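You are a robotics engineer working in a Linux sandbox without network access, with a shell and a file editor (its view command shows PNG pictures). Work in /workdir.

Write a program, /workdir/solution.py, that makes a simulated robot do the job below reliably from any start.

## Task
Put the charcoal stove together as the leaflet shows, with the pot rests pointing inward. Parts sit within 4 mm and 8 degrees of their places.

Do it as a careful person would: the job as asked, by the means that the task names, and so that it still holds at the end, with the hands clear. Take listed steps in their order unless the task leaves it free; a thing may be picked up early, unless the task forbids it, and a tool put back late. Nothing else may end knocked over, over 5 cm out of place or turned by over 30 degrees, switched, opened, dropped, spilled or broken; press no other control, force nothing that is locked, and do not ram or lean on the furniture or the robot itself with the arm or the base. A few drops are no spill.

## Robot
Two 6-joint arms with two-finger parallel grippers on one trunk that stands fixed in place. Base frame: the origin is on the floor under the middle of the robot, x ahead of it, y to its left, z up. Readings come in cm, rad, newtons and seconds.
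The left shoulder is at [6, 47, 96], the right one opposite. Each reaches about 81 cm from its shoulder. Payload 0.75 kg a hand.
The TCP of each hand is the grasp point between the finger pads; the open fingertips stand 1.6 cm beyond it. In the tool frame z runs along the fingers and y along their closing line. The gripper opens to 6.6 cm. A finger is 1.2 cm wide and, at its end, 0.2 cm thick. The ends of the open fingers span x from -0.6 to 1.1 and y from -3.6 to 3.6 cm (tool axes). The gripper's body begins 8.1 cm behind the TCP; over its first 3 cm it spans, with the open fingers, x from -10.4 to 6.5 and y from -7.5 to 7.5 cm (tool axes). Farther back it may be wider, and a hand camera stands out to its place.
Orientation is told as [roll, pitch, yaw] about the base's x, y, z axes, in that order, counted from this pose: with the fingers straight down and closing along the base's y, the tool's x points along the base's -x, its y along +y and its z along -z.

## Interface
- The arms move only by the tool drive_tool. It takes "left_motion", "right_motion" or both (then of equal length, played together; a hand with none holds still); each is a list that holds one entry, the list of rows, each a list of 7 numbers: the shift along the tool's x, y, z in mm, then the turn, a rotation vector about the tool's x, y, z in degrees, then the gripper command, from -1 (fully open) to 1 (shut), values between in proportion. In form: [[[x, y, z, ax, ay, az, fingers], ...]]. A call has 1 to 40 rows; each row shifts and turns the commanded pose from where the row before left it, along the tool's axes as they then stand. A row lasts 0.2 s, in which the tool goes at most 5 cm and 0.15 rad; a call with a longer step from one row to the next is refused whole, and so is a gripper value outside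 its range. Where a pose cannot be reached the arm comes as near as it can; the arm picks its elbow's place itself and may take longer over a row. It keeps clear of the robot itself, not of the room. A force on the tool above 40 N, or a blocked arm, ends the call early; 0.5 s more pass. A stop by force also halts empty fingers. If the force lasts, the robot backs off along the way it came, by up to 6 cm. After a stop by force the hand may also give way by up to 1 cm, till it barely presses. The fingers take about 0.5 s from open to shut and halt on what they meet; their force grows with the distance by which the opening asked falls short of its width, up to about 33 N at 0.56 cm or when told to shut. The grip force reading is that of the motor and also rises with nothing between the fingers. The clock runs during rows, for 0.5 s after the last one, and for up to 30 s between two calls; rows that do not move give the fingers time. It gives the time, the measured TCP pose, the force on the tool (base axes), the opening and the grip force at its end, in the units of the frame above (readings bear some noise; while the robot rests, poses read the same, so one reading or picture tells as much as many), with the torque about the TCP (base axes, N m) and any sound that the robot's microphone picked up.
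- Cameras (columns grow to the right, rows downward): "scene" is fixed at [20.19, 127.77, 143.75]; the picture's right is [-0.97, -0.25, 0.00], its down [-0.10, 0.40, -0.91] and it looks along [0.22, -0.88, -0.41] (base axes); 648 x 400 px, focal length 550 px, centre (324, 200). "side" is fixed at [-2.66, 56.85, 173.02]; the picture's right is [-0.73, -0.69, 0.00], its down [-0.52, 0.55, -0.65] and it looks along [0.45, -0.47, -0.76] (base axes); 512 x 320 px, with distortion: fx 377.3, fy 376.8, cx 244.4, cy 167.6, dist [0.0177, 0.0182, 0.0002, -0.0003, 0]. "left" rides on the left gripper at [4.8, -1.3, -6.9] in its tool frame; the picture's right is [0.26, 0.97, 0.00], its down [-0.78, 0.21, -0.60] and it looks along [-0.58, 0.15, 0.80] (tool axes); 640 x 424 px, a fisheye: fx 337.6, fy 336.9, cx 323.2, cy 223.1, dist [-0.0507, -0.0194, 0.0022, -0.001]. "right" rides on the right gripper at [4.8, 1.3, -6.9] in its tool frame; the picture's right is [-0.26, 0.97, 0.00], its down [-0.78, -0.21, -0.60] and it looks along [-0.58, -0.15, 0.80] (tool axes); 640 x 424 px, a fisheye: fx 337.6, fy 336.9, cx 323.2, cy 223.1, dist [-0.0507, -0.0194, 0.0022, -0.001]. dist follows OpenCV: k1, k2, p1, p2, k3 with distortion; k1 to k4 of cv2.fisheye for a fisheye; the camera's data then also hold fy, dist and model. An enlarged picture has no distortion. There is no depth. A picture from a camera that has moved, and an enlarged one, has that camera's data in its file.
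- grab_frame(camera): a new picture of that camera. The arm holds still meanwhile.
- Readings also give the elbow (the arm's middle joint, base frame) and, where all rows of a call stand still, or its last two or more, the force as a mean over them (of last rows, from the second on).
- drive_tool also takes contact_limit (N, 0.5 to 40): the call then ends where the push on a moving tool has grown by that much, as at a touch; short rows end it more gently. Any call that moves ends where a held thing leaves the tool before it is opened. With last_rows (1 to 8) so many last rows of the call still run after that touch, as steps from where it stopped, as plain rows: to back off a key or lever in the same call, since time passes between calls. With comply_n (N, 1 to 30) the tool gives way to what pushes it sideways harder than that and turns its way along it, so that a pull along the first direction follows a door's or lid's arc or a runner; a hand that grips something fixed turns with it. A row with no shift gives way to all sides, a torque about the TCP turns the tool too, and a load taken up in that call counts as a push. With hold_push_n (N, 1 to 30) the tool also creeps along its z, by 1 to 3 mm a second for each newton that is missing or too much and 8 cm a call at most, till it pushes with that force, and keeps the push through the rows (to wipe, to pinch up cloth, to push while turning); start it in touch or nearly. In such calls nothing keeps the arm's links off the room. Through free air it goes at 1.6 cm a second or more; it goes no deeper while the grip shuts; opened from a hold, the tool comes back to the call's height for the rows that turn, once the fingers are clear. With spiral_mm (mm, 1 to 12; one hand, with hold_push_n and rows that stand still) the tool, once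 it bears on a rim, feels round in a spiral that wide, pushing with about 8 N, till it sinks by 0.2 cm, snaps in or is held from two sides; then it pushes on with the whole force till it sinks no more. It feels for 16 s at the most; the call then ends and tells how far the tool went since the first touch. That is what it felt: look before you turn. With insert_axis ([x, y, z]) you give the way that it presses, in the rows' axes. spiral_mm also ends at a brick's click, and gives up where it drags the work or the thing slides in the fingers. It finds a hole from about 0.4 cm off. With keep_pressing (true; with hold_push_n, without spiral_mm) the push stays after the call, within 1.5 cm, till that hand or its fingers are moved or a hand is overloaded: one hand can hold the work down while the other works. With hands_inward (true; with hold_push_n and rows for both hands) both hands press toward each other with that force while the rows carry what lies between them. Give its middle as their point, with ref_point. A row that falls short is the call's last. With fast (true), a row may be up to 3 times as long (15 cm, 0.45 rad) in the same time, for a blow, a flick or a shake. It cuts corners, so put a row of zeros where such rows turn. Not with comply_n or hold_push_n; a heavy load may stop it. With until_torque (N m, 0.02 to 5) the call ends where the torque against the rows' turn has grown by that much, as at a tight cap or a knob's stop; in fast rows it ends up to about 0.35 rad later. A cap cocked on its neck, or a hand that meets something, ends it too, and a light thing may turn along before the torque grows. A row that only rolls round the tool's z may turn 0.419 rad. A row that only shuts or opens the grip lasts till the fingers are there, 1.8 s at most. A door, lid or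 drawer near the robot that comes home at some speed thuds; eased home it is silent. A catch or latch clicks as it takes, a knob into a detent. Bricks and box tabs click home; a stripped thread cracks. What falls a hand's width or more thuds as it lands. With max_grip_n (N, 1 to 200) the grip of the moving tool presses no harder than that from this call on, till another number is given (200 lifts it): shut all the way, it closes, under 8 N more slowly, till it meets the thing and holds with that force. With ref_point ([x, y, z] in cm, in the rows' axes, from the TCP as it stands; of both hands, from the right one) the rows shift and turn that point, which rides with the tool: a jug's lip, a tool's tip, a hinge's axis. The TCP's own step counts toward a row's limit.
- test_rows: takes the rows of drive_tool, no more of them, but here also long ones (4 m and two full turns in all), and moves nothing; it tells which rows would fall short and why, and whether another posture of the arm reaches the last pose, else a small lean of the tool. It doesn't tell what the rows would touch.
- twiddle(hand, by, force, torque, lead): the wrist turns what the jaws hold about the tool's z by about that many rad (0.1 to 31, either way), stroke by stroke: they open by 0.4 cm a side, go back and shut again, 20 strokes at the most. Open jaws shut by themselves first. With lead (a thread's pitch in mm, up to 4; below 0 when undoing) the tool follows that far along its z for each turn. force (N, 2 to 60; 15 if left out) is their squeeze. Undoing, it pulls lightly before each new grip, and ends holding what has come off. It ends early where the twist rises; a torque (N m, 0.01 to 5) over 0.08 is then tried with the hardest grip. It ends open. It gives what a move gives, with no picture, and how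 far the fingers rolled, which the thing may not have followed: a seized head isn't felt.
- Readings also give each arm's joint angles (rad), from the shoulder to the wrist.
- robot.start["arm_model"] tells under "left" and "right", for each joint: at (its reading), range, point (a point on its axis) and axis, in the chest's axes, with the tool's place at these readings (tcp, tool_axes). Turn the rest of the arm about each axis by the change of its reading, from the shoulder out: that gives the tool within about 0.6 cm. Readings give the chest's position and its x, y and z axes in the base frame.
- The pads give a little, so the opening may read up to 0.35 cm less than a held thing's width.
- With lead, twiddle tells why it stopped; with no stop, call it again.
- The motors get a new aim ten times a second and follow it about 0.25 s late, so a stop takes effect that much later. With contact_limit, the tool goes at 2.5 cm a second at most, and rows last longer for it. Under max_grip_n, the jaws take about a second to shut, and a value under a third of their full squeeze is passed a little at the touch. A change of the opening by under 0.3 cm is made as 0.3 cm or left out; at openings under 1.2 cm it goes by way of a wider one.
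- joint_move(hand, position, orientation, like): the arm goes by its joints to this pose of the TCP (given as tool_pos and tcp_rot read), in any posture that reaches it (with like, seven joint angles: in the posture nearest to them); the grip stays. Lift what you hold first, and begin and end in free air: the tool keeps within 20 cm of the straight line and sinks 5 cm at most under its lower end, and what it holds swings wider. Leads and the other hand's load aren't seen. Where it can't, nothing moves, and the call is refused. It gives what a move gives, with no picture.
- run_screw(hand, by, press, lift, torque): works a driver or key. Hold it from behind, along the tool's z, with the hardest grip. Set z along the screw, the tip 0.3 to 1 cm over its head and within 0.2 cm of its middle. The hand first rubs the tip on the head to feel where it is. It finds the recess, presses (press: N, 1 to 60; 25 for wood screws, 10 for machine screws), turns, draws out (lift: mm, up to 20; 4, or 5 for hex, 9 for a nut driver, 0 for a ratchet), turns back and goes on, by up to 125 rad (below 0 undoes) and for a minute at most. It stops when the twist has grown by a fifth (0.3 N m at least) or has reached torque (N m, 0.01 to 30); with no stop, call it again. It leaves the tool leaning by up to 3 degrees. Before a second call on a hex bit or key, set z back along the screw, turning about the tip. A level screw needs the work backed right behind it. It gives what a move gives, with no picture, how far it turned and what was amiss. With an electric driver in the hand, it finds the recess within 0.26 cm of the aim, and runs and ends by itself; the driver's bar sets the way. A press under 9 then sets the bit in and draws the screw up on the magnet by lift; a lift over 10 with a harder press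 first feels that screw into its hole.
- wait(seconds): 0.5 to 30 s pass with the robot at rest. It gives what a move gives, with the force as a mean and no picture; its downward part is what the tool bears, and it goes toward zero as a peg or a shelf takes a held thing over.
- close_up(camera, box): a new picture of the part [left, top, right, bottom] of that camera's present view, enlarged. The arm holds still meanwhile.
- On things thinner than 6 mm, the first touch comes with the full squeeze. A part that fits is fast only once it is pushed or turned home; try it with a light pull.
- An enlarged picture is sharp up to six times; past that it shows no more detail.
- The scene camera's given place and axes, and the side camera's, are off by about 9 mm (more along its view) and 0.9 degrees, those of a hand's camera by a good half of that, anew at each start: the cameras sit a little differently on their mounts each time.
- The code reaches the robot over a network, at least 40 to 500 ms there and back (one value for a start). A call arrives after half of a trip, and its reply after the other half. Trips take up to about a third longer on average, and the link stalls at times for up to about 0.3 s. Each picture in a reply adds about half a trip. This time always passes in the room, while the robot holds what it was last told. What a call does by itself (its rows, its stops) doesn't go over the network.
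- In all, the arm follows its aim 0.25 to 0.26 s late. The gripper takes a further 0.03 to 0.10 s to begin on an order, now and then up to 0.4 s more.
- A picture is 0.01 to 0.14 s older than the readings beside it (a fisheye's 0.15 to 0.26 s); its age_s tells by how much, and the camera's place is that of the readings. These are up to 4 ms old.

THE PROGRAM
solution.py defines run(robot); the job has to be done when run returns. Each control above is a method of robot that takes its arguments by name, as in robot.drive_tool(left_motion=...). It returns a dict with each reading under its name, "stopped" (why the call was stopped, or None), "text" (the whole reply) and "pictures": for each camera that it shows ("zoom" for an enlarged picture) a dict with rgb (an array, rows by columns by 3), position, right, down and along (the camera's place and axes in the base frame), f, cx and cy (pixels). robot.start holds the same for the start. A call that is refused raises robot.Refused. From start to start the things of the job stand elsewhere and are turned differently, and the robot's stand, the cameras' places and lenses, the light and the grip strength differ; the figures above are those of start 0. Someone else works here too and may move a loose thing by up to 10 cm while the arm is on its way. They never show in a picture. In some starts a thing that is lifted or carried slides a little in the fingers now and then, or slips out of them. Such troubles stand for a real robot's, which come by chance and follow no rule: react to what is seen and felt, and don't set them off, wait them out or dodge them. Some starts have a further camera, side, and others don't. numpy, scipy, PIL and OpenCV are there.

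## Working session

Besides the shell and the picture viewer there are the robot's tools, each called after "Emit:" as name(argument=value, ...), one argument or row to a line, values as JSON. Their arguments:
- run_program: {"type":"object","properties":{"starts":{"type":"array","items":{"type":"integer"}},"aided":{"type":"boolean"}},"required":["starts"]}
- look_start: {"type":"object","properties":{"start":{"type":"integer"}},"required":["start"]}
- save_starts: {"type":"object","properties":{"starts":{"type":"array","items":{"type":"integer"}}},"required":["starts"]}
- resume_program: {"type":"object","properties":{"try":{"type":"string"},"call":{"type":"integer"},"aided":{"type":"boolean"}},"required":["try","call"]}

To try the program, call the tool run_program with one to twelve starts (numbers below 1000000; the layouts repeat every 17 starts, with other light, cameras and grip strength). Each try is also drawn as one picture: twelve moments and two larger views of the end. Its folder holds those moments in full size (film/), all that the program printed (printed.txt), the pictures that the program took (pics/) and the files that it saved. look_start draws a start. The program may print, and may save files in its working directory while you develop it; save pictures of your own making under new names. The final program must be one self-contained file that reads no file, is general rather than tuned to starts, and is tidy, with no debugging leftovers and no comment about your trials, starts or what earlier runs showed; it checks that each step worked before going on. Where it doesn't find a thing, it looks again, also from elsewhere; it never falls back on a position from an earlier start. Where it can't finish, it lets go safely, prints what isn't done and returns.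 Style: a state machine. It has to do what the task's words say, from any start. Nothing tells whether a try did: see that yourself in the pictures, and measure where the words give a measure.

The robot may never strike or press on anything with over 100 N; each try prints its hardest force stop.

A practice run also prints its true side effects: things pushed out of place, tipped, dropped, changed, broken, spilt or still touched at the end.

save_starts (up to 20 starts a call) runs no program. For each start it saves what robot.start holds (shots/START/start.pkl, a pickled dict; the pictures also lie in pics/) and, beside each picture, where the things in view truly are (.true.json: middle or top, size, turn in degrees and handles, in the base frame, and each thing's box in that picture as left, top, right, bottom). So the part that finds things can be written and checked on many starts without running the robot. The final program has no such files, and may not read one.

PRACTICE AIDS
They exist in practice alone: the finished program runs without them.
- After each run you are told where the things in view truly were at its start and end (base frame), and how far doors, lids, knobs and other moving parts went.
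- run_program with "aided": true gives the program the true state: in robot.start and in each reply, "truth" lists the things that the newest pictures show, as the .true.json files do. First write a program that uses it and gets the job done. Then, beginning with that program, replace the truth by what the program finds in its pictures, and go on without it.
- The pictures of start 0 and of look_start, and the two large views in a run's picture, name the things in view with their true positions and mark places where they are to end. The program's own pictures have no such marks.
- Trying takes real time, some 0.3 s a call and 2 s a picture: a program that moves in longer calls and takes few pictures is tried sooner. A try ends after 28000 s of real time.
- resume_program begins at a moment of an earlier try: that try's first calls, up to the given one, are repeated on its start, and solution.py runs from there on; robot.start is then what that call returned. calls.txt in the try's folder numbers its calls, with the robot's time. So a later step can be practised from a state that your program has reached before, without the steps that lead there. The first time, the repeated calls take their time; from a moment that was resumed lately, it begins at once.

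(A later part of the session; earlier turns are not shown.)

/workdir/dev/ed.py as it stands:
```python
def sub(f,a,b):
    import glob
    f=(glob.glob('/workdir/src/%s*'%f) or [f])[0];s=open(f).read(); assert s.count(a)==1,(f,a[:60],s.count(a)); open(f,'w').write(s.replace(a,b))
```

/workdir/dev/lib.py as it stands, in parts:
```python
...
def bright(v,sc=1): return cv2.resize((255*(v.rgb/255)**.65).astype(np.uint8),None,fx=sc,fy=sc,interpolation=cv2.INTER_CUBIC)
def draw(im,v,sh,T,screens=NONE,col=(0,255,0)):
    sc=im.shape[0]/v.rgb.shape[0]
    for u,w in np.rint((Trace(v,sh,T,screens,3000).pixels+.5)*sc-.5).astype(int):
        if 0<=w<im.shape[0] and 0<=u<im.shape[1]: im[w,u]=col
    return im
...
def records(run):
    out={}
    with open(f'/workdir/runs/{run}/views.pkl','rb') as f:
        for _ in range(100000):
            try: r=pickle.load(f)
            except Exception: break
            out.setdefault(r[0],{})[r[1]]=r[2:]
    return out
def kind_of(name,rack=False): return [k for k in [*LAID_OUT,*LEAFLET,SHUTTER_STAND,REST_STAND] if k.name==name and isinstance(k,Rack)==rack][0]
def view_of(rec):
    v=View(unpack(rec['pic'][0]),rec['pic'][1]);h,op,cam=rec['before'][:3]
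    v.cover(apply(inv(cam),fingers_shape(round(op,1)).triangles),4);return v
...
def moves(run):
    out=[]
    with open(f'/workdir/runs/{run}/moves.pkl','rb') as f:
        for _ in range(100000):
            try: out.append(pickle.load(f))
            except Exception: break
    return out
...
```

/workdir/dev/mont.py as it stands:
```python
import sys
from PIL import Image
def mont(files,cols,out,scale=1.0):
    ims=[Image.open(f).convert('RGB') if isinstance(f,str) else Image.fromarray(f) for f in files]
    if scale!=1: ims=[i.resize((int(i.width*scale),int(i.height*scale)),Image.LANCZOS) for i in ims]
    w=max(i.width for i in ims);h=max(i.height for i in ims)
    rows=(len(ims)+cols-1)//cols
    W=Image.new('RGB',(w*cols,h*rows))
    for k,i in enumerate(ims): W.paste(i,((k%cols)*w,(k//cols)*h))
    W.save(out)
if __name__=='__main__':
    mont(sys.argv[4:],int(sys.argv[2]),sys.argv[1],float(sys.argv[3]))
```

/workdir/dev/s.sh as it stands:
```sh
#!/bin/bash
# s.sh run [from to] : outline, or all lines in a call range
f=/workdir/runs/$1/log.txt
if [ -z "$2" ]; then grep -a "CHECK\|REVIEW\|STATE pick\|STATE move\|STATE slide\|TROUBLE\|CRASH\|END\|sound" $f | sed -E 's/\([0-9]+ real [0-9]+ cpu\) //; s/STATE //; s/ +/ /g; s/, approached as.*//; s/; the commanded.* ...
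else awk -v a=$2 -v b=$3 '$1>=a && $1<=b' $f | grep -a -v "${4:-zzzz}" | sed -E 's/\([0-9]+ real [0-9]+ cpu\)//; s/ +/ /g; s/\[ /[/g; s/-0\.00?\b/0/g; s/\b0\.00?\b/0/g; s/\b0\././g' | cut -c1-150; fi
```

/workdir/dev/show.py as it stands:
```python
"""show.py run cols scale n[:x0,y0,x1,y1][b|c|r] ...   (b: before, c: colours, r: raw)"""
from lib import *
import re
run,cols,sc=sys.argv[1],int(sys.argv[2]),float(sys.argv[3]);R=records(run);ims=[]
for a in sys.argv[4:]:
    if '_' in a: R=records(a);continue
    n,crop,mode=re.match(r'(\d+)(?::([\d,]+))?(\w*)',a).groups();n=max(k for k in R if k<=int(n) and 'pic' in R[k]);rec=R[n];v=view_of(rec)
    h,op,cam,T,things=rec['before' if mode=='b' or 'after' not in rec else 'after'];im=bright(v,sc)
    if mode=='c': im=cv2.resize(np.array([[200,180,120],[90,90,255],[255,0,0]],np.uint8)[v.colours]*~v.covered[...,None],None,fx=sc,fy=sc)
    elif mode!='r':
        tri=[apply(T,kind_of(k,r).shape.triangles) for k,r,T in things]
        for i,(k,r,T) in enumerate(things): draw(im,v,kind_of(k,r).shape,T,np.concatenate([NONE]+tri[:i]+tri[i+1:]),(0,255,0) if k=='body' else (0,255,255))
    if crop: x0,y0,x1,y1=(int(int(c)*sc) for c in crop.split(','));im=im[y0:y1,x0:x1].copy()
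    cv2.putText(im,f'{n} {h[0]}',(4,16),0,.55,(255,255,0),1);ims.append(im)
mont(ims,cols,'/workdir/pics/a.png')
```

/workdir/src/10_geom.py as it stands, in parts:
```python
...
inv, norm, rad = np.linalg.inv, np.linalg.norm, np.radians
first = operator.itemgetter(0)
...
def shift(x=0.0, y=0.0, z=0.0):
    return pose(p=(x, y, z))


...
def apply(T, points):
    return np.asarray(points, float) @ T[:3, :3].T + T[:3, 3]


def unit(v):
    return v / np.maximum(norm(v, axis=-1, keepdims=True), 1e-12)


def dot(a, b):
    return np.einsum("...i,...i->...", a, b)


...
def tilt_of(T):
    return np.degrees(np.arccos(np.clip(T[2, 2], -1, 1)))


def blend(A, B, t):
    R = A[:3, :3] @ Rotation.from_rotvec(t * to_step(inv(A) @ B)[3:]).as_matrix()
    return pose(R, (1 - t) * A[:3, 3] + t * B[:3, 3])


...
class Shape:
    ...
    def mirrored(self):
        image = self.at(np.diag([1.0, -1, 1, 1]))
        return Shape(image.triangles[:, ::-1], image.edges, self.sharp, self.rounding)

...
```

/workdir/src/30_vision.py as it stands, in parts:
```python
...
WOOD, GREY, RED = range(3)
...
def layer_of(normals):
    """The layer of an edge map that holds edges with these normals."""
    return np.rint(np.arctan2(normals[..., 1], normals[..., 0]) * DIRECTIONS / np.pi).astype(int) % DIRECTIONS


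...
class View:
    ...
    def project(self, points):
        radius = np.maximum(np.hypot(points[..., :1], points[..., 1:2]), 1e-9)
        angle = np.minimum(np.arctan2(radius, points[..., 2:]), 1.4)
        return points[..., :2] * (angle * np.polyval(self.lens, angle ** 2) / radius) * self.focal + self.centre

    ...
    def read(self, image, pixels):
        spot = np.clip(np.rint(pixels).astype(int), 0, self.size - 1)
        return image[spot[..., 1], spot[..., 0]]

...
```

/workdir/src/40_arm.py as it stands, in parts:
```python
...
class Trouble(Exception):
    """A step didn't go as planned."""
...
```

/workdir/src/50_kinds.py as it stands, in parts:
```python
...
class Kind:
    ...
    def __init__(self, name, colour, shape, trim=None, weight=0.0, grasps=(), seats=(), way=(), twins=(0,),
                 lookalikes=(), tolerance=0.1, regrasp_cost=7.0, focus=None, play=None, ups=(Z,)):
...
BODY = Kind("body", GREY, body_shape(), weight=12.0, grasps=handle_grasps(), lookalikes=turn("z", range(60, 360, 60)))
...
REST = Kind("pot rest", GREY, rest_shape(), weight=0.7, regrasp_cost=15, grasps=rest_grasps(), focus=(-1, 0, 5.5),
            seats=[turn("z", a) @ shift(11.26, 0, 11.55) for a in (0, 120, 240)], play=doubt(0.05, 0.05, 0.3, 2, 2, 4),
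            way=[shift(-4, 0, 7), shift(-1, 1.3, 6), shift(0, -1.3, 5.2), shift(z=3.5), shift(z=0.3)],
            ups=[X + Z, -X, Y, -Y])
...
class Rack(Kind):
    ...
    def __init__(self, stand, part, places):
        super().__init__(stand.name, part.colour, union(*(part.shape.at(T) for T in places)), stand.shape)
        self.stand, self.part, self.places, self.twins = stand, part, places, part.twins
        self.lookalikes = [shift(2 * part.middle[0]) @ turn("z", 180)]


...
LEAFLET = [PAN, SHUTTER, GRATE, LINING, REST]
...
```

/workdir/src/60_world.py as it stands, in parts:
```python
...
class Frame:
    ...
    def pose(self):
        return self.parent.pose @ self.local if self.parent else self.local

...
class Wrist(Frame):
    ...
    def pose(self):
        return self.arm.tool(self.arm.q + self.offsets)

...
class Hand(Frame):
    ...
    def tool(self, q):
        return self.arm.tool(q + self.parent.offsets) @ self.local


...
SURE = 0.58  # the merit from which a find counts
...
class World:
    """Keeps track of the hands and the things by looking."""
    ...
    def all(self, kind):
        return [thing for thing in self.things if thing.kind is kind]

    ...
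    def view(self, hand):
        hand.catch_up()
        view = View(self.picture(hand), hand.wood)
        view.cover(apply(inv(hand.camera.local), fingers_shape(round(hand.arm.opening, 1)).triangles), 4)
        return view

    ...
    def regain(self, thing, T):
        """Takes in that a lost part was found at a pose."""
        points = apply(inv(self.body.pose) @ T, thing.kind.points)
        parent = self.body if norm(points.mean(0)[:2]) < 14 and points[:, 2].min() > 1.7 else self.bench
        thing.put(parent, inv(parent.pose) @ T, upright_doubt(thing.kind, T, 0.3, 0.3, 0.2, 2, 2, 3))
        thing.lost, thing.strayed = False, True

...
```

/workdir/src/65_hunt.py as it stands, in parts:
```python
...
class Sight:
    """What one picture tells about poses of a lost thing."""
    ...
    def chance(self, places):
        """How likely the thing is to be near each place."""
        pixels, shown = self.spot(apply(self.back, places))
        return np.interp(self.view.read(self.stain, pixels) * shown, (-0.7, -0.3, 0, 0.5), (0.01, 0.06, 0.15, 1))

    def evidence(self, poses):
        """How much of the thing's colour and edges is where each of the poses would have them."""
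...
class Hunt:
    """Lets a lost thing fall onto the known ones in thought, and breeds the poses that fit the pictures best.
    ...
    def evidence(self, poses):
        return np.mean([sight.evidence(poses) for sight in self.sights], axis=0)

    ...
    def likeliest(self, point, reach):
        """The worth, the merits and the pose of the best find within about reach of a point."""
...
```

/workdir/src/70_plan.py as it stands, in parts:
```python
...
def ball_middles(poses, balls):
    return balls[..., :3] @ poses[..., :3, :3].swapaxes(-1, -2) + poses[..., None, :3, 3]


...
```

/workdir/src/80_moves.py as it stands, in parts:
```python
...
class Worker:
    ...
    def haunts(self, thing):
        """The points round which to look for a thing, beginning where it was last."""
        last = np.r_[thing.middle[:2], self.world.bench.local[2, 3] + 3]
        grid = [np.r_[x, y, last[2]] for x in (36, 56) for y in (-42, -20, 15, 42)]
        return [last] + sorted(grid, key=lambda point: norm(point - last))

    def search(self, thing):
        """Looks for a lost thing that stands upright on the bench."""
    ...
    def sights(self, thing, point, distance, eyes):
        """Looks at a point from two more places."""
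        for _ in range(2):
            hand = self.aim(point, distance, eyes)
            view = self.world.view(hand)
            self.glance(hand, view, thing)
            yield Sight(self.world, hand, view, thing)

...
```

View /workdir/pics/a.png

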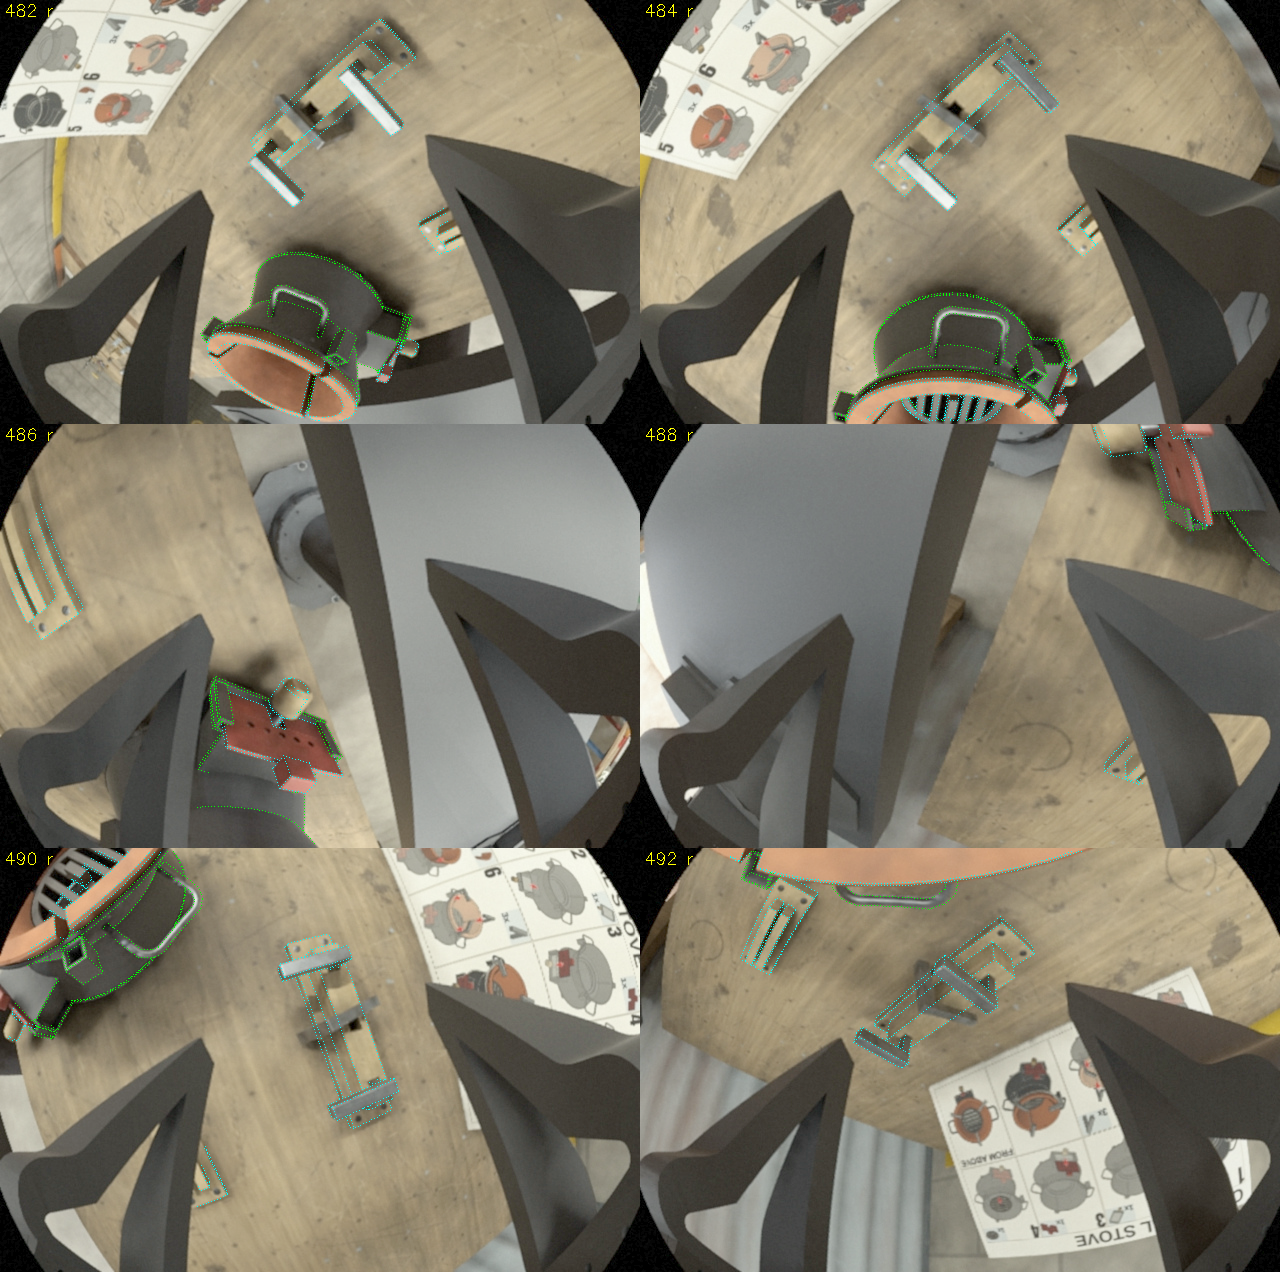

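```bash
cd /workdir/dev; cat > /tmp/t.py <<'E'
from lib import *
import re
np.set_printoptions(precision=3)
for m in moves('024_start23'):
    if 212<=m[0]<=218 and m[1]=='right': print(m[0],m[1][0],'q',m[6].round(2),'err',m[6]-m[4],'sag',m[3][:,0],'T',m[-1])
for run in sorted(glob.glob('/workdir/runs/02[2-4]*')):
    run=run.split('/')[-1];M=moves(run)
    both=[m for m in M if abs(m[8]-6)<.01]
    if not both: continue
    out=[]
    for a in ('right','left'):
        mm=[m for m in both if m[1]==a][:7]
        out.append(a[0]+' dz '+' '.join('%.1f'%(ARMS[a].tool(m[6])-ARMS[a].tool(m[4]))[2,3] for m in mm)+' F%.0f'%max(norm(m[-2]) for m in mm))
    print(run,*out)
E
./py /tmp/t.py; dev=1; ./s.sh 024_start23 211 213; grep -a WORLD ../runs/024_start23/log.txt | cut -c1-250; ls ../runs/024_start23/film | head -20
```

```text
214 r q [0.68 0.79 1.05 0.01 0.97 0.62] err [ 0.001  0.011 -0.007 -0.006  0.    -0.004] sag [-0.    -0.008 -0.001 -0.001 -0.003 -0.001] T [0.03, -0.09, 0.16]
215 r q [0.68 0.79 1.06 0.01 0.96 0.63] err [ 0.001  0.01   0.005 -0.004 -0.006 -0.001] sag [-0.    -0.013  0.002  0.    -0.004  0.001] T [-0.03, -0.09, 0.19]
216 r q [0.66 0.7  1.24 0.08 0.88 0.45] err [ 0.003  0.016  0.004 -0.006 -0.012  0.004] sag [-0.    -0.017  0.     0.002 -0.003  0.002] T [-0.01, -0.09, 0.2]
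217 r q [0.64 0.62 1.38 0.16 0.85 0.25] err [ 0.002  0.019  0.004  0.003 -0.008 -0.006] sag [-0.003 -0.031 -0.003  0.008  0.007 -0.002] T [-0.05, -0.13, 0.25]
218 r q [0.62 0.56 1.49 0.23 0.83 0.07] err [-0.001  0.023  0.002  0.008 -0.003 -0.007] sag [-0.005 -0.048 -0.007  0.005  0.014  0.003] T [-0.02, -0.07, 0.19]
022_start11 r dz -0.7 -0.1 -0.6 0.4 0.4 0.3 0.1 F16 l dz -0.8 -0.5 -0.6 -0.9 -1.0 -0.9 -0.8 F26
022_start17 r dz -0.2 -0.9 -0.8 -0.9 -1.0 0.8 0.3 F20 l dz 0.1 -0.6 -0.7 -0.5 0.1 0.2 0.1 F14
022_start18 r dz -0.9 -0.5 -1.0 -1.1 -1.2 -1.1 -1.1 F26 l dz -0.7 -0.6 -0.3 0.2 0.3 -0.0 -0.2 F13
022_start3 r dz -0.7 -0.4 -0.1 0.2 0.2 0.0 -0.1 F14 l dz -1.0 -0.9 -1.2 -1.4 -1.5 -1.5 -1.6 F26
022_start8 r dz -0.6 -0.4 -0.8 -0.8 -0.8 -1.6 -1.1 F25 l dz -0.7 -0.7 -0.8 -0.7 -0.7 2.0 0.3 F21
024_start23 r dz -0.5 -0.8 -1.0 -1.1 -1.2 -0.7 -0.4 F27 l dz -0.6 -0.5 0.1 0.2 0.4 -0.8 -0.3 F13
024_start24 r dz -0.7 -0.7 -1.0 -1.4 0.8 0.3 0.3 F21 l dz -0.9 -0.7 -0.5 0.3 0.3 -0.1 0.1 F14
211 370s move l [52.6 18.6 85.8] err [.01 -.12 .07] F [2. -2. .]
212 370s see l body True [.78] [0 -.02 0|0 0 0] 
212 370s off beside .12 short .04
213 372s fingers [('r', 0, .59, 25.5), ('l', 0, .59, 26.2)]
32 70s WORLD 74.12 body(54.2 5.0 0) linin(57.9 48.1 34) linin(56.8 30.9 -86) linin(35.4 38.9 -167) grate(31.7 3.8 47) ash p(38.3 -17.0 17) shutt(37.5 -30.0 -180) pot r(56.5 -25.1 -0) shutt(37.5 -30.0 -180) pot r(53.9 -31.1 -0) pot r(53.9 -25.1 -0) po
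263 466s WORLD 73.96 body(35.5 -3.9 36) linin(57.9 48.2 34) linin(56.9 31.1 -86) linin(35.4 39.1 -167) grate(52.1 -50.6 70) ash p(30.0 -8.0 37) shutt(37.6 -30.0 180) pot r(56.6 -25.0 -0) shutt(25.7 -10.9 -144) pot r(54.0 -31.1 0) pot r(54.0 -25.0 0) 
00_0s.png
01_52s.png
02_98s.png
03_160s.png
04_229s.png
05_362s.png
06_508s.png
07_747s.png
08_875s.png
09_1090s.png
10_1281s.png
11_1574s.png
```

```bash
cd /workdir/dev; cat d_set.py d_hunt.py d.sh d_mask.py; ./py show.py 024_start23 3 3 482:240,40,400,200 484:230,40,390,200 490:260,90,420,250 492:210,50,370,210 482:240,40,400,200c 490:260,90,420,250c; ./py - <<'E'
from lib import *
R=records('024_start23')
for t in R[482]['pic'][2]: 
    if 'rest' in t['name']: print(t)
E
```

```text
from lib import *
NM={'ash pan':'ash pan','shutter':'air shutter','grate':'cast grate','lining':'clay lining','pot rest':'pot rest'}
out=[]
for run in sorted(glob.glob('/workdir/runs/023_*')):
    run=run.split('/')[-1];R=records(run);ks=sorted(R)
    for n in ks:
        if 'drop' not in R[n]: continue
        name,T,bench=R[n]['drop'];vs=[k for k in ks if k>n and 'pic' in R[k]][:3]
        old=[t['centre'] for k in ks if k<n and 'pic' in R[k] for t in R[k]['pic'][2]]
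        now=[t for k in vs for t in R[k]['pic'][2] if t['name']==NM[name]];m=apply(T,kind_of(name).middle)
        new=[t for t in now if norm(np.array(old)-t['centre'],axis=1).min()>.5] or now
        t=min(new,key=lambda t:norm((t['centre']-m)[:2]),default=None)
        out.append(dict(run=run,n=n,name=name,T=T,bench=bench,recs=[R[k] for k in vs],truth=t,all=now))
        print(len(out)-1,run[4:],n,name,m.round(),t and (t['centre'],t['tilt'],'%.1f'%norm((t['centre']-m)[:2])))
pickle.dump(out,open('drops.pkl','wb'))
ims=[]
for i,d in enumerate(out):
    if not d['truth']: continue
    rec=d['recs'][0];v=view_of(rec);h,op,cam,T,_=rec['after'];u=v.project(apply(inv(T@cam),d['truth']['centre']));s=170 if d['name'] in('pot rest','shutter') else 300
    im=cv2.resize(cv2.getRectSubPix(bright(v),(s,s),tuple(map(float,np.clip(u,0,v.size)))),(200,200));cv2.putText(im,str(i),(3,15),0,.55,(255,255,0),2);ims.append(im)
mont(ims,7,'/workdir/pics/a.png')
from lib import *
from types import SimpleNamespace as NS
cv2.setNumThreads(1)
D=pickle.load(open('drops.pkl','rb'));ims=[]
def fake(d,rec):
    h,op,cam,T,things=rec['after'];C=T@cam;W=World.__new__(World);W.bench=NS(pose=d['bench'])
    W.things=[NS(kind=kind_of(k,r),pose=C@P,lost=False,parent=None,middle=apply(C@P,kind_of(k,r).middle),i=i) for i,(k,r,P) in enumerate(things)]
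    W.known=lambda *but:[t for t in W.things if not any(t is b for b in but)]
    return W,NS(camera=NS(pose=C))
for i in map(int,sys.argv[2:]):
    d=D[i];x=NS(kind=kind_of(d['name']));t0=time.time();S=[]
    for rec in d['recs']: W,h=fake(d,rec);S.append(Sight(W,h,view_of(rec),x))
    H=Hunt(W,x,S);c=np.array(d['truth']['centre']);w,M,T=H.likeliest(apply(d['T'],x.kind.middle),18);M=[M]
    e=min(norm(apply(T,x.kind.middle)-t['centre']) for t in d['all'])
    print(i,d['name'],'err %.1f'%e,'tilt %.0f/%s'%(tilt_of(T),d['truth']['tilt']),'ev %.2f'%(w-4*M[0].mean()),'merit',M[0],'%.0fs'%(time.time()-t0),flush=True)
    s=S[M[0].argmax()];v=s.view;im=draw(bright(v,2),v,x.kind.shape,s.back@T,s.screens);u=2*v.project(apply(s.back@T,x.kind.middle));z=300 if d['name'] in('pot rest','shutter') else 500
    g=cv2.dilate((im==(0,255,0)).all(2).astype(np.uint8),np.ones((2,2)));im[g>0]=(0,255,0)
    im=cv2.resize(cv2.getRectSubPix(im,(z,z),tuple(map(float,np.clip(u,0,2*v.size)))),(200,200),interpolation=cv2.INTER_AREA);cv2.putText(im,str(i),(3,15),0,.55,(255,255,0),2);ims.append(im)
mont(ims,5,'/workdir/pics/%s.png'%sys.argv[1])
export OPENBLAS_NUM_THREADS=1; timeout 550 python3 d_hunt.py a $1 > /tmp/a.txt 2>&1 & timeout 550 python3 d_hunt.py b $2 > /tmp/b.txt 2>&1; wait; cat /tmp/a.txt /tmp/b.txt | sed -E 's/ +/ /g; s/\b0\././g'
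import sys;A=sys.argv[1:];sys.argv[1:]=[]
exec(open('d_hunt.py').read().split('for i in map')[0])
for i in map(int,A):
    d=D[i];x=NS(kind=kind_of(d['name']))
    for rec in d['recs']:
        W,h=fake(d,rec);s=Sight(W,h,view_of(rec),x);im=bright(s.view).astype(float)
        im[s.stain>.4]=im[s.stain>.4]*.5+(0,127,0);im[abs(s.stain)<.05]*=(.6,.6,1);ims.append(cv2.resize(im.astype(np.uint8),None,fx=.7,fy=.7))
mont(ims,3,'/workdir/pics/a.png')
{'name': 'pot rest', 'centre': [53.4, -19.0, 78.5], 'size': [6.1, 1.2, 6.4], 'yaw': 0.0, 'tilt': 3, 'foot_top_z': [75.1, 81.8]}
{'name': 'pot rest', 'centre': [55.3, -24.1, 76.6], 'size': [6.1, 1.2, 6.4], 'yaw': 8.0, 'tilt': 77, 'foot_top_z': [72.9, 80.3]}
{'name': 'pot rest', 'centre': [53.4, -31.0, 78.5], 'size': [6.1, 1.2, 6.4], 'yaw': 0.0, 'tilt': 3, 'foot_top_z': [75.1, 81.8]}
```

View /workdir/pics/a.png

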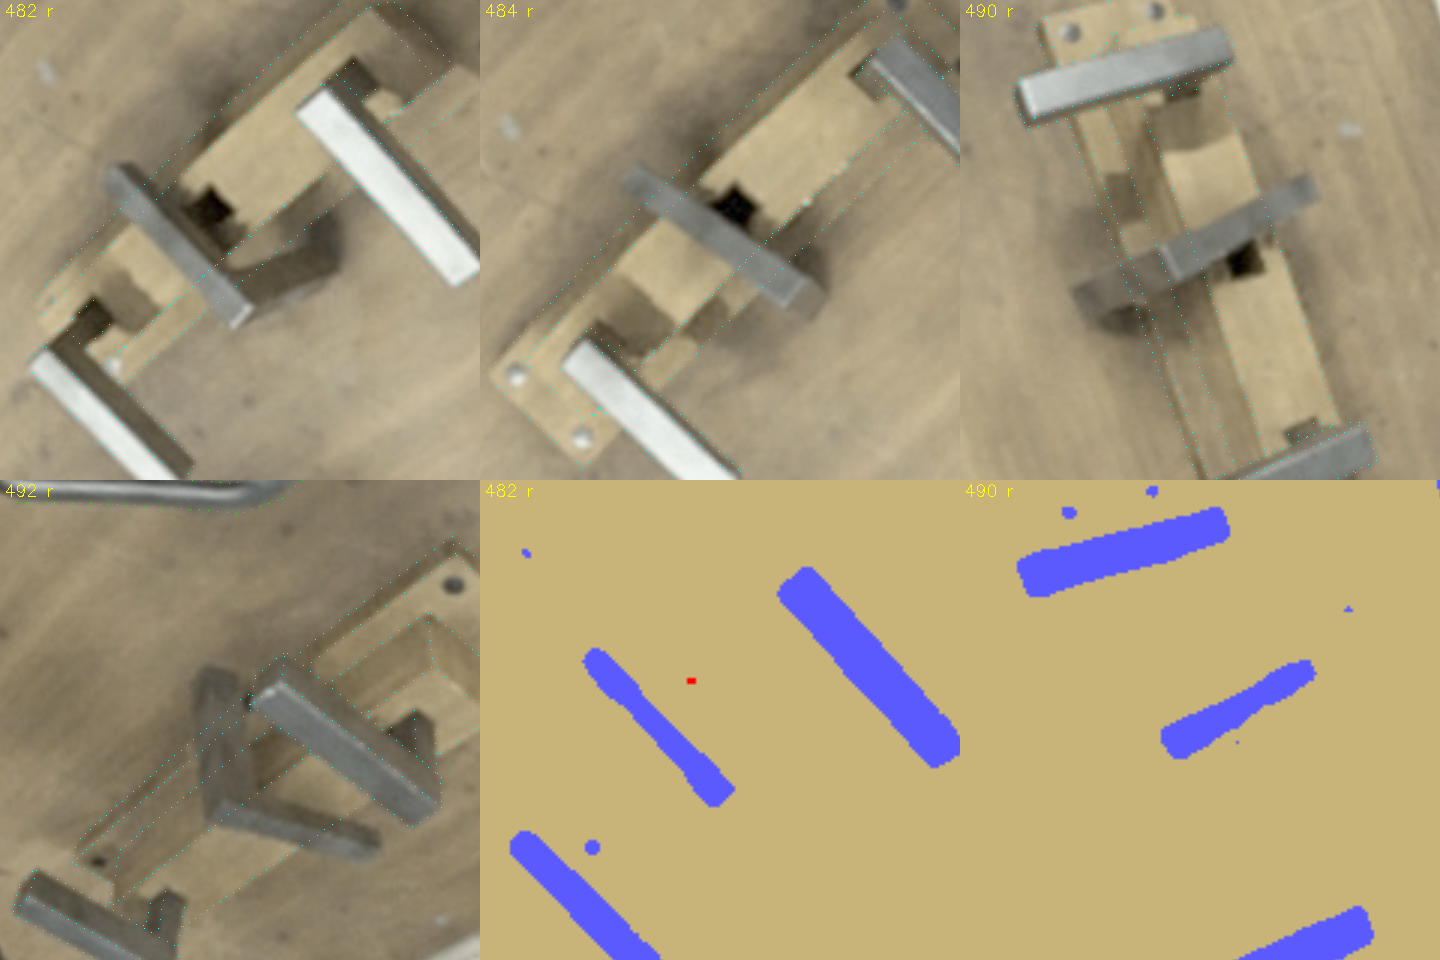

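```bash
cd /workdir/dev; cat > h_lib.py <<'E'
from lib import *
from types import SimpleNamespace as NS
cv2.setNumThreads(1)
NM={'ash pan':'ash pan','shutter':'air shutter','grate':'cast grate','lining':'clay lining','pot rest':'pot rest'}
def fake(bench,rec):
    h,op,cam,T,things=rec.get('after',rec['before']);C=T@cam;W=World.__new__(World)
    W.things=[NS(kind=kind_of(k,r),pose=C@P,lost=False,parent=None,middle=apply(C@P,kind_of(k,r).middle),i=i) for i,(k,r,P) in enumerate(things)]
    W.bench=NS(pose=shift(z=W.things[0].pose[2,3]) if bench is None else bench)
    W.known=lambda *but:[t for t in W.things if not any(t is b for b in but)]
    return W,NS(camera=NS(pose=C))
def missing(rec):
    n=[k for k,r,P in rec['before'][4]]
    return next((k for k in LEAFLET if n.count(k.name)<len(k.seats)),None)
def hunts(run):
    R=records(run);out=[];last=None
    for n in sorted(k for k in R if k>33 and 'pic' in R[k]):
        k=missing(R[n])
        if k and k is not last: out.append(dict(run=run,name=k.name,ns=[],recs=[]))
        if k and len(out[-1]['ns'])<10: out[-1]['ns'].append(n);out[-1]['recs'].append(R[n])
        last=k
    for d in out:
        W,h=fake(None,d['recs'][0]);c=[t for r in d['recs'] for t in r['pic'][2] if t['name']==NM[d['name']] and all(norm(x.middle-t['centre'])>1.5 for x in W.things if x.kind.name==d['name'])]
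        d['truth']=c[0] if c else None
    return out
def setup(d,ks):
    x=NS(kind=kind_of(d['name']));S=[]
    for k in ks: W,h=fake(None,d['recs'][k]);S.append(Sight(W,h,view_of(d['recs'][k]),x))
    return Hunt(W,x,S)
def tile(H,T,k,txt,z=None):
    s=H.sights[k];v=s.view;im=draw(bright(v,2),v,H.kind.shape,s.back@T,s.screens);p=apply(s.back@T,H.kind.middle);u=2*v.project(p);z=int(2300*H.kind.radius/norm(p))
    g=cv2.dilate((im==(0,255,0)).all(2).astype(np.uint8),np.ones((2,2)));im[g>0]=(0,255,0)
    im=cv2.resize(cv2.getRectSubPix(im,(z,z),tuple(map(float,np.clip(u,0,2*v.size)))),(200,200),interpolation=cv2.INTER_AREA);cv2.putText(im,txt,(3,15),0,.55,(255,255,0),2);return im
E
cat > /tmp/t.py <<'E'
from h_lib import *
D=[d for r in ('024_start23','024_start24','024_start27') for d in hunts(r)]
pickle.dump(D,open('hunts.pkl','wb'))
for i,d in enumerate(D): print(i,d['run'],d['name'],d['ns'],d['truth'] and (d['truth']['centre'],d['truth']['tilt']))
d=D[2];ims=[]
for ks,reach in(((0,1),18),((0,1),6),((4,5),18),((0,1,4,5),6),((4,5,6,7),6)):
    H=setup(d,ks);w,M,T=H.likeliest(np.array(d['truth']['centre']),reach);print(ks,'%.2f'%w,M,apply(T,REST.middle),round(tilt_of(T)));ims+=[tile(H,T,k,str(ks[k])) for k in(-2,-1)]
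mont(ims,6,'/workdir/pics/a.png')
E
./py /tmp/t.py
```

```text
0 024_start23 shutter [148, 150, 152, 154] ([38.5, -17.1, 77.7], 0)
1 024_start23 lining [312, 314, 316, 318] ([29.3, 19.0, 76.0], 71)
2 024_start23 pot rest [482, 484, 486, 488, 490, 492, 494, 497, 499, 501] ([55.3, -24.1, 76.6], 77)
3 024_start24 shutter [150, 152, 154, 156, 159, 161, 163, 165, 167, 169] ([36.8, -34.1, 78.9], 3)
4 024_start24 lining [279, 281, 283, 285] ([45.2, 44.1, 76.0], 71)
5 024_start24 pot rest [465, 467, 469, 471] ([40.5, -21.4, 77.2], 180)
6 024_start24 pot rest [555, 557, 559, 561] ([44.7, -32.0, 74.6], 89)
7 024_start24 pot rest [646, 648, 650, 652] ([55.2, -35.1, 77.0], 95)
8 024_start27 ash pan [73, 75, 77, 79] ([43.2, -16.7, 75.2], 0)
(0, 1) 3.53 [0.49 0.57] [ 18.63 -18.52  76.78] 129
(0, 1) 4.09 [0.8  0.75] [ 55.85 -24.14  76.51] 78
(4, 5) 3.62 [0.65 0.66] [ 72.77 -20.25  76.55] 86
(0, 1, 4, 5) 3.98 [0.79 0.77 0.77 0.76] [ 55.84 -24.06  76.45] 78
(4, 5, 6, 7) 3.00 [0.77 0.77 0.   0.87] [ 55.82 -24.07  76.43] 78
```

View /workdir/pics/a.png

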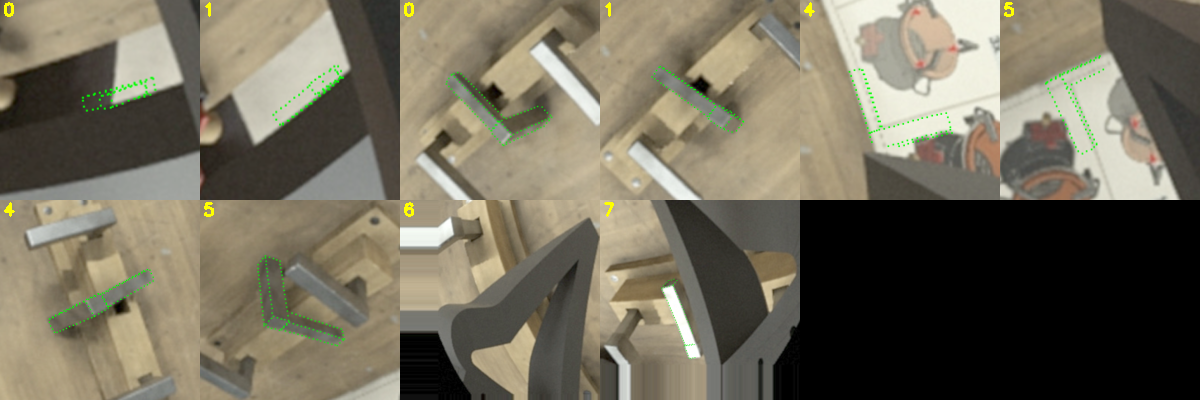

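```bash
cd /workdir/dev; cat > /tmp/e.py <<'E'
from ed import sub
sub('65','''        self.stain = cv2.GaussianBlur(np.select([mask, blind], [1.0, 0.0], -0.3 if thing.kind.colour == GREY else -0.7), (0, 0), 2)
''','''        mirrored = view.dark_wood() & (thing.kind.colour == GREY)
        self.stain, self.side_stain = (cv2.GaussianBlur(np.select([mask, blind, mirrored], values, -0.6), (0, 0), 2)
                                       for values in ([1.0, 0, -0.3], [0.6 if mirrored.any() else 1.0, 0, 0.6]))
''')
sub('65','''    """What one picture tells about poses of a lost thing."""
''','''    """What one picture tells about poses of a lost thing. The sides of steel parts mirror the bench."""
''')
sub('65','''        colour = 4 * (view.read(self.stain, pixels) * shown * area).mean(1)
''','''        colour = np.where(normals @ self.back[:3, 2] > 0.6, view.read(self.stain, pixels),
                          view.read(self.side_stain, pixels)) * shown * np.maximum(-dot(normals, unit(points)), 0)
''')
sub('65','''        area = np.maximum(-dot(turned(kind.skin_normals[::2]), unit(points)), 0)
''','')
sub('65','''        points = turned(kind.skin[::2]) + poses[:, None, :3, 3]
''','''        points, normals = turned(kind.skin[::2]) + poses[:, None, :3, 3], turned(kind.skin_normals[::2])
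''')
sub('65','''        return colour + 4 * (self.edges[layer_of(run[..., ::-1] * (1, -1)), row, column] * length).mean(1)
''','''        return 4 * (colour.mean(1) + (self.edges[layer_of(run[..., ::-1] * (1, -1)), row, column] * length).mean(1))
''')
sub('65','(-0.7, -0.3, 0, 0.5), (0.01, 0.06, 0.15, 1)','(-0.6, -0.3, 0, 0.5), (0.02, 0.08, 0.15, 1)')
sub('30','''    @functools.cached_property
    def edge_maps(self):''','''    def dark_wood(self):
        wood, light = (self.colours == WOOD) & ~self.covered, self.tone.mean(2)
        total, area = (ndimage.uniform_filter(image * wood, 81) for image in (light, 1.0))
        return wood & (light * area < 0.75 * total)

    @functools.cached_property
    def edge_maps(self):''')
sub('65','''    def __init__(self, world, thing, sights):
        self.kind, self.sights, self.random = thing.kind, sights, np.random.default_rng(len(sights))
''','''    def __init__(self, world, thing, sights, point, reach):
        """The thing is expected within about reach of the point."""
        self.kind, self.sights, self.point, self.reach = thing.kind, sights, point, reach
        self.random = np.random.default_rng(len(sights))
''')
sub('65','''        return np.mean([sight.evidence(poses) for sight in self.sights], axis=0)

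    def scattered(self, point, reach):
        """Resting poses around a point, most of them where the pictures show the thing's colour."""''','''        """What the pictures tell of poses, less how far out they are; a flat thing seldom lands on its back."""
        capsized = (poses[:, 2, 2] < 0) & (len(self.kind.lies) == 1)
        return (np.mean([sight.evidence(poses) for sight in self.sights], axis=0) - 1.5 * capsized
                - 0.3 * self.remoteness(self.centres(poses)))

    def remoteness(self, places):
        return (norm((places - self.point)[..., :2], axis=-1) / self.reach) ** 2

    def scattered(self):
        """Resting poses, most of them where the pictures show the thing's colour."""''')
sub('65','''        chance = (chance * np.exp(-(norm((places - point)[..., :2], axis=-1) / reach) ** 2)).ravel()
''','''        chance = (chance * np.exp(-self.remoteness(places)) / (0.15 + self.remoteness(places))).ravel()
''')
sub('65','''        chance = np.max([np.prod([sight.chance(places + z * Z) for sight in self.sights], 0) for z in (0.6, 2, 4, 6)], 0)
''','''        chance = np.max([np.prod([sight.chance(places + z * Z) for sight in self.sights], axis=0)
                         for z in (0.6, 2, 4, 6)], axis=0)
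''')
sub('65','''        poses = poses[np.argsort(-self.evidence(poses))]
        marks, left, kept = ball_middles(poses, self.kind.points[::25]), np.arange(len(poses)), []
        while len(left) and len(kept) < count:
            kept.append(left[0])
            left = left[norm(marks[left] - marks[left[0]], axis=2).max(1) > 1.3]
        return poses[kept]
''','''        """The best poses, no two alike and not too many at one place."""
        value, marks, kept = self.evidence(poses), ball_middles(poses, self.kind.points[::25]), []
        centres = self.centres(poses)
        while len(kept) < count and np.isfinite(value.max()):
            kept.append(value.argmax())
            near = norm(centres - centres[kept[-1]], axis=1) < 7
            value[near] -= np.where(norm(marks[near] - marks[kept[-1]], axis=2).max(1) > 1.3, 1.2 / count, np.inf)
        return poses[kept]
''')
sub('65','''    def likeliest(self, point, reach):
        """The worth, the merits and the pose of the best find within about reach of a point."""
        poses = self.scattered(point, reach)
''','''    def finds(self):
        """The worth, the merits and the pose of the best find at each place, the best first."""
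        poses = self.scattered()
''')
sub('65','((600, 0.3, 20), (150, 0.2, 50), (30, 0.15, 80), (8, 0.1, 120))','((600, 0.3, 20), (150, 0.2, 50), (40, 0.15, 80), (14, 0.1, 120))')
sub('65','''self.niches]), 5)
        return max(((evidence + 4 * merits.mean(), merits, T) for evidence, (merits, T)
                    in zip(self.evidence(poses), map(self.judge, poses))), key=first)
''','''self.niches]), 7)
        found = sorted(((evidence + 4 * merits.mean(), merits, T) for evidence, (merits, T)
                        in zip(self.evidence(poses), map(self.judge, poses))), key=first, reverse=True)
        centres = self.centres(np.array([T for _, _, T in found]))
        return [find for k, find in enumerate(found) if (norm(centres[:k] - centres[k], axis=1) > 7).all()]
''')
sub('80','''    def hunt(self, thing):
        """Looks for a lost part that may lie anyhow and on anything."""
        for point in self.haunts(thing):
            sights, eyes = list(self.sights(thing, point, 32, [])), []
            worth, merits, T = Hunt(self.world, thing, sights).likeliest(point, 18)
            for least in (Hunt.PROMISING, Hunt.LIKELY, Hunt.LIKELY):
                if worth < least:
                    break
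                middle = apply(T, thing.kind.middle)
                sights = sights[-2:] + list(self.sights(thing, middle, 15 + thing.kind.radius, eyes))
                worth, merits, T = Hunt(self.world, thing, sights).likeliest(middle, 6)
                if merits[-2:].min() > SURE and np.sort(merits)[1:].mean() > 0.72:
                    self.world.regain(thing, T)
                    return True
        return False
''','''    def close_in(self, thing, T, sights, least):
        """Tells whether close looks bear out, with some least merit, that a lost part lies about at a pose."""
        eyes = []
        with contextlib.suppress(OutOfSight):
            for _ in range(3):
                middle = apply(T, thing.kind.middle)
                sights = sights[-2:] + list(self.sights(thing, middle, 15 + thing.kind.radius, eyes))
                worth, merits, T = Hunt(self.world, thing, sights, middle, 6).finds()[0]
                if merits[-2:].min() > least - 0.14 and np.sort(merits)[1:].mean() > least:
                    self.world.regain(thing, T)
                if not thing.lost or worth < Hunt.LIKELY:
                    break
        return not thing.lost

    def hunt(self, thing):
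        """Looks for a lost part that may lie anyhow and on anything; in the end again where it was last."""
        (last, *others), eyes = self.haunts(thing), []
        for point, least in [(last, 0.72)] * 2 + [(point, 0.72) for point in others] + [(last, 0.62)]:
            sights = list(self.sights(thing, point, 32, eyes if point is last else []))
            for worth, _, T in Hunt(self.world, thing, sights, point, 18).finds()[:2]:
                if worth > Hunt.PROMISING and self.close_in(thing, T, sights, least):
                    return True
        return False
''')
sub('40','''class Missing(Trouble):''','''class OutOfSight(Trouble):
    """No hand has a place to look from."""


class Missing(Trouble):''')
sub('70','raise Trouble("no place to look from")','raise OutOfSight("no place to look from")')
sub('90','''                    thing.lost = True
                    if not (self.search(thing) if thing.kind is BODY else self.hunt(thing)):
''','''                    stood = not thing.lost and thing.parent is self.world.bench and tilt_of(thing.pose) < 5
                    thing.lost = True
                    if not ((stood or thing.kind is BODY) and self.search(thing)
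                            or thing.kind is not BODY and self.hunt(thing)):
''')
sub('90','''        for T, share, free in ([(hover @ start, 0.5, True)] * 2
                               + [(hover @ blend(start, station, t), 0.5, True) for t in np.linspace(0.2, 1, 5)]
''','''        for T, share, free in ([(hover @ start, 0.5, True)]
                               + [(hover @ blend(start, station, t), 0.5, False) for t in np.linspace(0, 1, 6)]
''')
E
./py /tmp/e.py
cat > d_hunt.py <<'E'
from h_lib import *
D=pickle.load(open('drops.pkl','rb'))+pickle.load(open('hunts.pkl','rb'));ims=[]
for i in map(int,sys.argv[2:]):
    d=D[i]
    if not d['truth']: continue
    x=NS(kind=kind_of(d['name']));t0=time.time();S=[]
    for rec in d['recs'][:2]: W,h=fake(d.get('bench'),rec);S.append(Sight(W,h,view_of(rec),x))
    c=np.array(d['truth']['centre']);H=Hunt(W,x,S,apply(d['T'],x.kind.middle) if 'T' in d else c+(-4,3,0),18);F=H.finds();w,M,T=F[0]
    err=lambda T:min(norm(apply(T,x.kind.middle)-t['centre']) for t in d.get('all',[d['truth']]))
    print(i,d['name'],'err %.1f'%err(T),'tilt %.0f/%s'%(tilt_of(T),d['truth']['tilt']),'w %.1f'%w,M,*['(%.1f e%.0f)'%(w,err(T)) for w,M,T in F[1:3]],'%.0fs'%(time.time()-t0),flush=True)
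    ims.append(tile(H,T,M.argmax(),str(i)))
mont(ims,6,'/workdir/pics/%s.png'%sys.argv[1])
E
./py -c "
import pickle;print(len(pickle.load(open('drops.pkl','rb'))))"; N=$(./py -c "
import pickle;print(len(pickle.load(open('drops.pkl','rb')))+8)"); bash d.sh "$(seq 0 2 $N)" "$(seq 1 2 $N)" | sort -n
```

```text
30
0 shutter err .4 tilt 100/100 w 5.7 [.9 .84] 8s
1 pot rest err .4 tilt 101/102 w 5.4 [.81 .84] (3.5 e13) (3.0 e14) 7s
2 pot rest err .4 tilt 90/90 w 4.5 [.91 .71] (3.0 e4) (2.0 e3) 6s
3 grate err .3 tilt 1/0 w 5.2 [.78 .78] (3.2 e19) 8s
4 lining err .4 tilt 71/71 w 5.9 [.82 .83] 7s
5 pot rest err 1.1 tilt 88/89 w 5.0 [.81 .89] (2.4 e20) 7s
6 pot rest err 1.5 tilt 179/180 w 4.7 [.88 .77] (3.4 e17) (2.5 e6) 7s
7 pot rest err 1.1 tilt 88/89 w 5.1 [.83 .84] (4.5 e2) 6s
8 lining err 1.6 tilt 71/71 w 5.5 [.82 .82] 8s
9 pot rest err .4 tilt 73/72 w 4.3 [.85 .85] (3.5 e23) (1.4 e16) 9s
10 pot rest err .4 tilt 90/90 w 4.3 [.89 .73] (2.5 e16) (1.5 e12) 6s
11 pot rest err .2 tilt 180/180 w 4.9 [.85 .81] (4.5 e0) (4.0 e0) 6s
12 grate err .3 tilt 1/0 w 4.8 [.7 .76] (1.9 e17) 8s
13 lining err .4 tilt 59/58 w 5.7 [.83 .8 ] 9s
14 shutter err .6 tilt 115/116 w 5.6 [.86 .81] 8s
15 pot rest err .5 tilt 88/89 w 5.2 [.83 .84] (2.2 e16) 6s
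16 pot rest err .5 tilt 97/103 w 5.1 [.87 .89] (4.4 e0) 7s
17 pot rest err .5 tilt 89/89 w 5.7 [.89 .82] (3.0 e4) (2.7 e1) 7s
18 shutter err .6 tilt 86/84 w 5.4 [.81 .77] 7s
19 pot rest err 1.0 tilt 179/180 w 5.2 [.85 .91] (2.2 e18) (2.2 e21) 6s
20 pot rest err 17.9 tilt 127/119 w 3.5 [.7 .61] (3.1 e1) (2.0 e3) 6s
21 pot rest err 3.6 tilt 171/89 w 4.1 [.79 .73] (3.3 e4) (2.9 e30) 6s
22 grate err .6 tilt 34/34 w 4.2 [.73 .82] (2.0 e12) (1.8 e16) 7s
23 shutter err 32.9 tilt 120/84 w 2.0 [.16 .68] (1.5 e1) (1.2 e22) 6s
24 pot rest err 2.8 tilt 162/128 w 4.0 [.74 .67] (2.0 e18) (1.6 e15) 6s
25 pot rest err .4 tilt 90/89 w 5.2 [.84 .77] (4.5 e0) 10s
26 pot rest err .4 tilt 87/126 w 5.2 [.76 .8 ] (4.4 e0) 6s
27 grate err .6 tilt 1/0 w 5.1 [.83 .73] 8s
28 lining err 1.3 tilt 70/71 w 5.9 [.86 .85] 7s
29 lining err .9 tilt 46/46 w 5.4 [.82 .83] (1.7 e11) 6s
30 shutter err .6 tilt 0/0 w 4.9 [.74 .82] (1.2 e20) 7s
31 lining err .4 tilt 71/71 w 6.0 [.88 .9 ] 7s
32 pot rest err .5 tilt 78/77 w 4.3 [.79 .78] (3.3 e16) (3.0 e14) 6s
33 shutter err 1.0 tilt 3/3 w 3.8 [.82 .81] (2.5 e18) (2.2 e25) 7s
34 lining err .8 tilt 71/71 w 5.8 [.79 .82] 8s
35 pot rest err .8 tilt 179/180 w 5.2 [.91 .87] (3.0 e22) (2.3 e19) 7s
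36 pot rest err 1.0 tilt 88/89 w 5.8 [.93 .83] (3.3 e27) 6s
37 pot rest err 1.3 tilt 96/95 w 4.8 [.79 .8 ] (3.0 e16) (2.5 e21) 7s
38 ash pan err .6 tilt 6/0 w 4.7 [.69 .7 ] 7s
```

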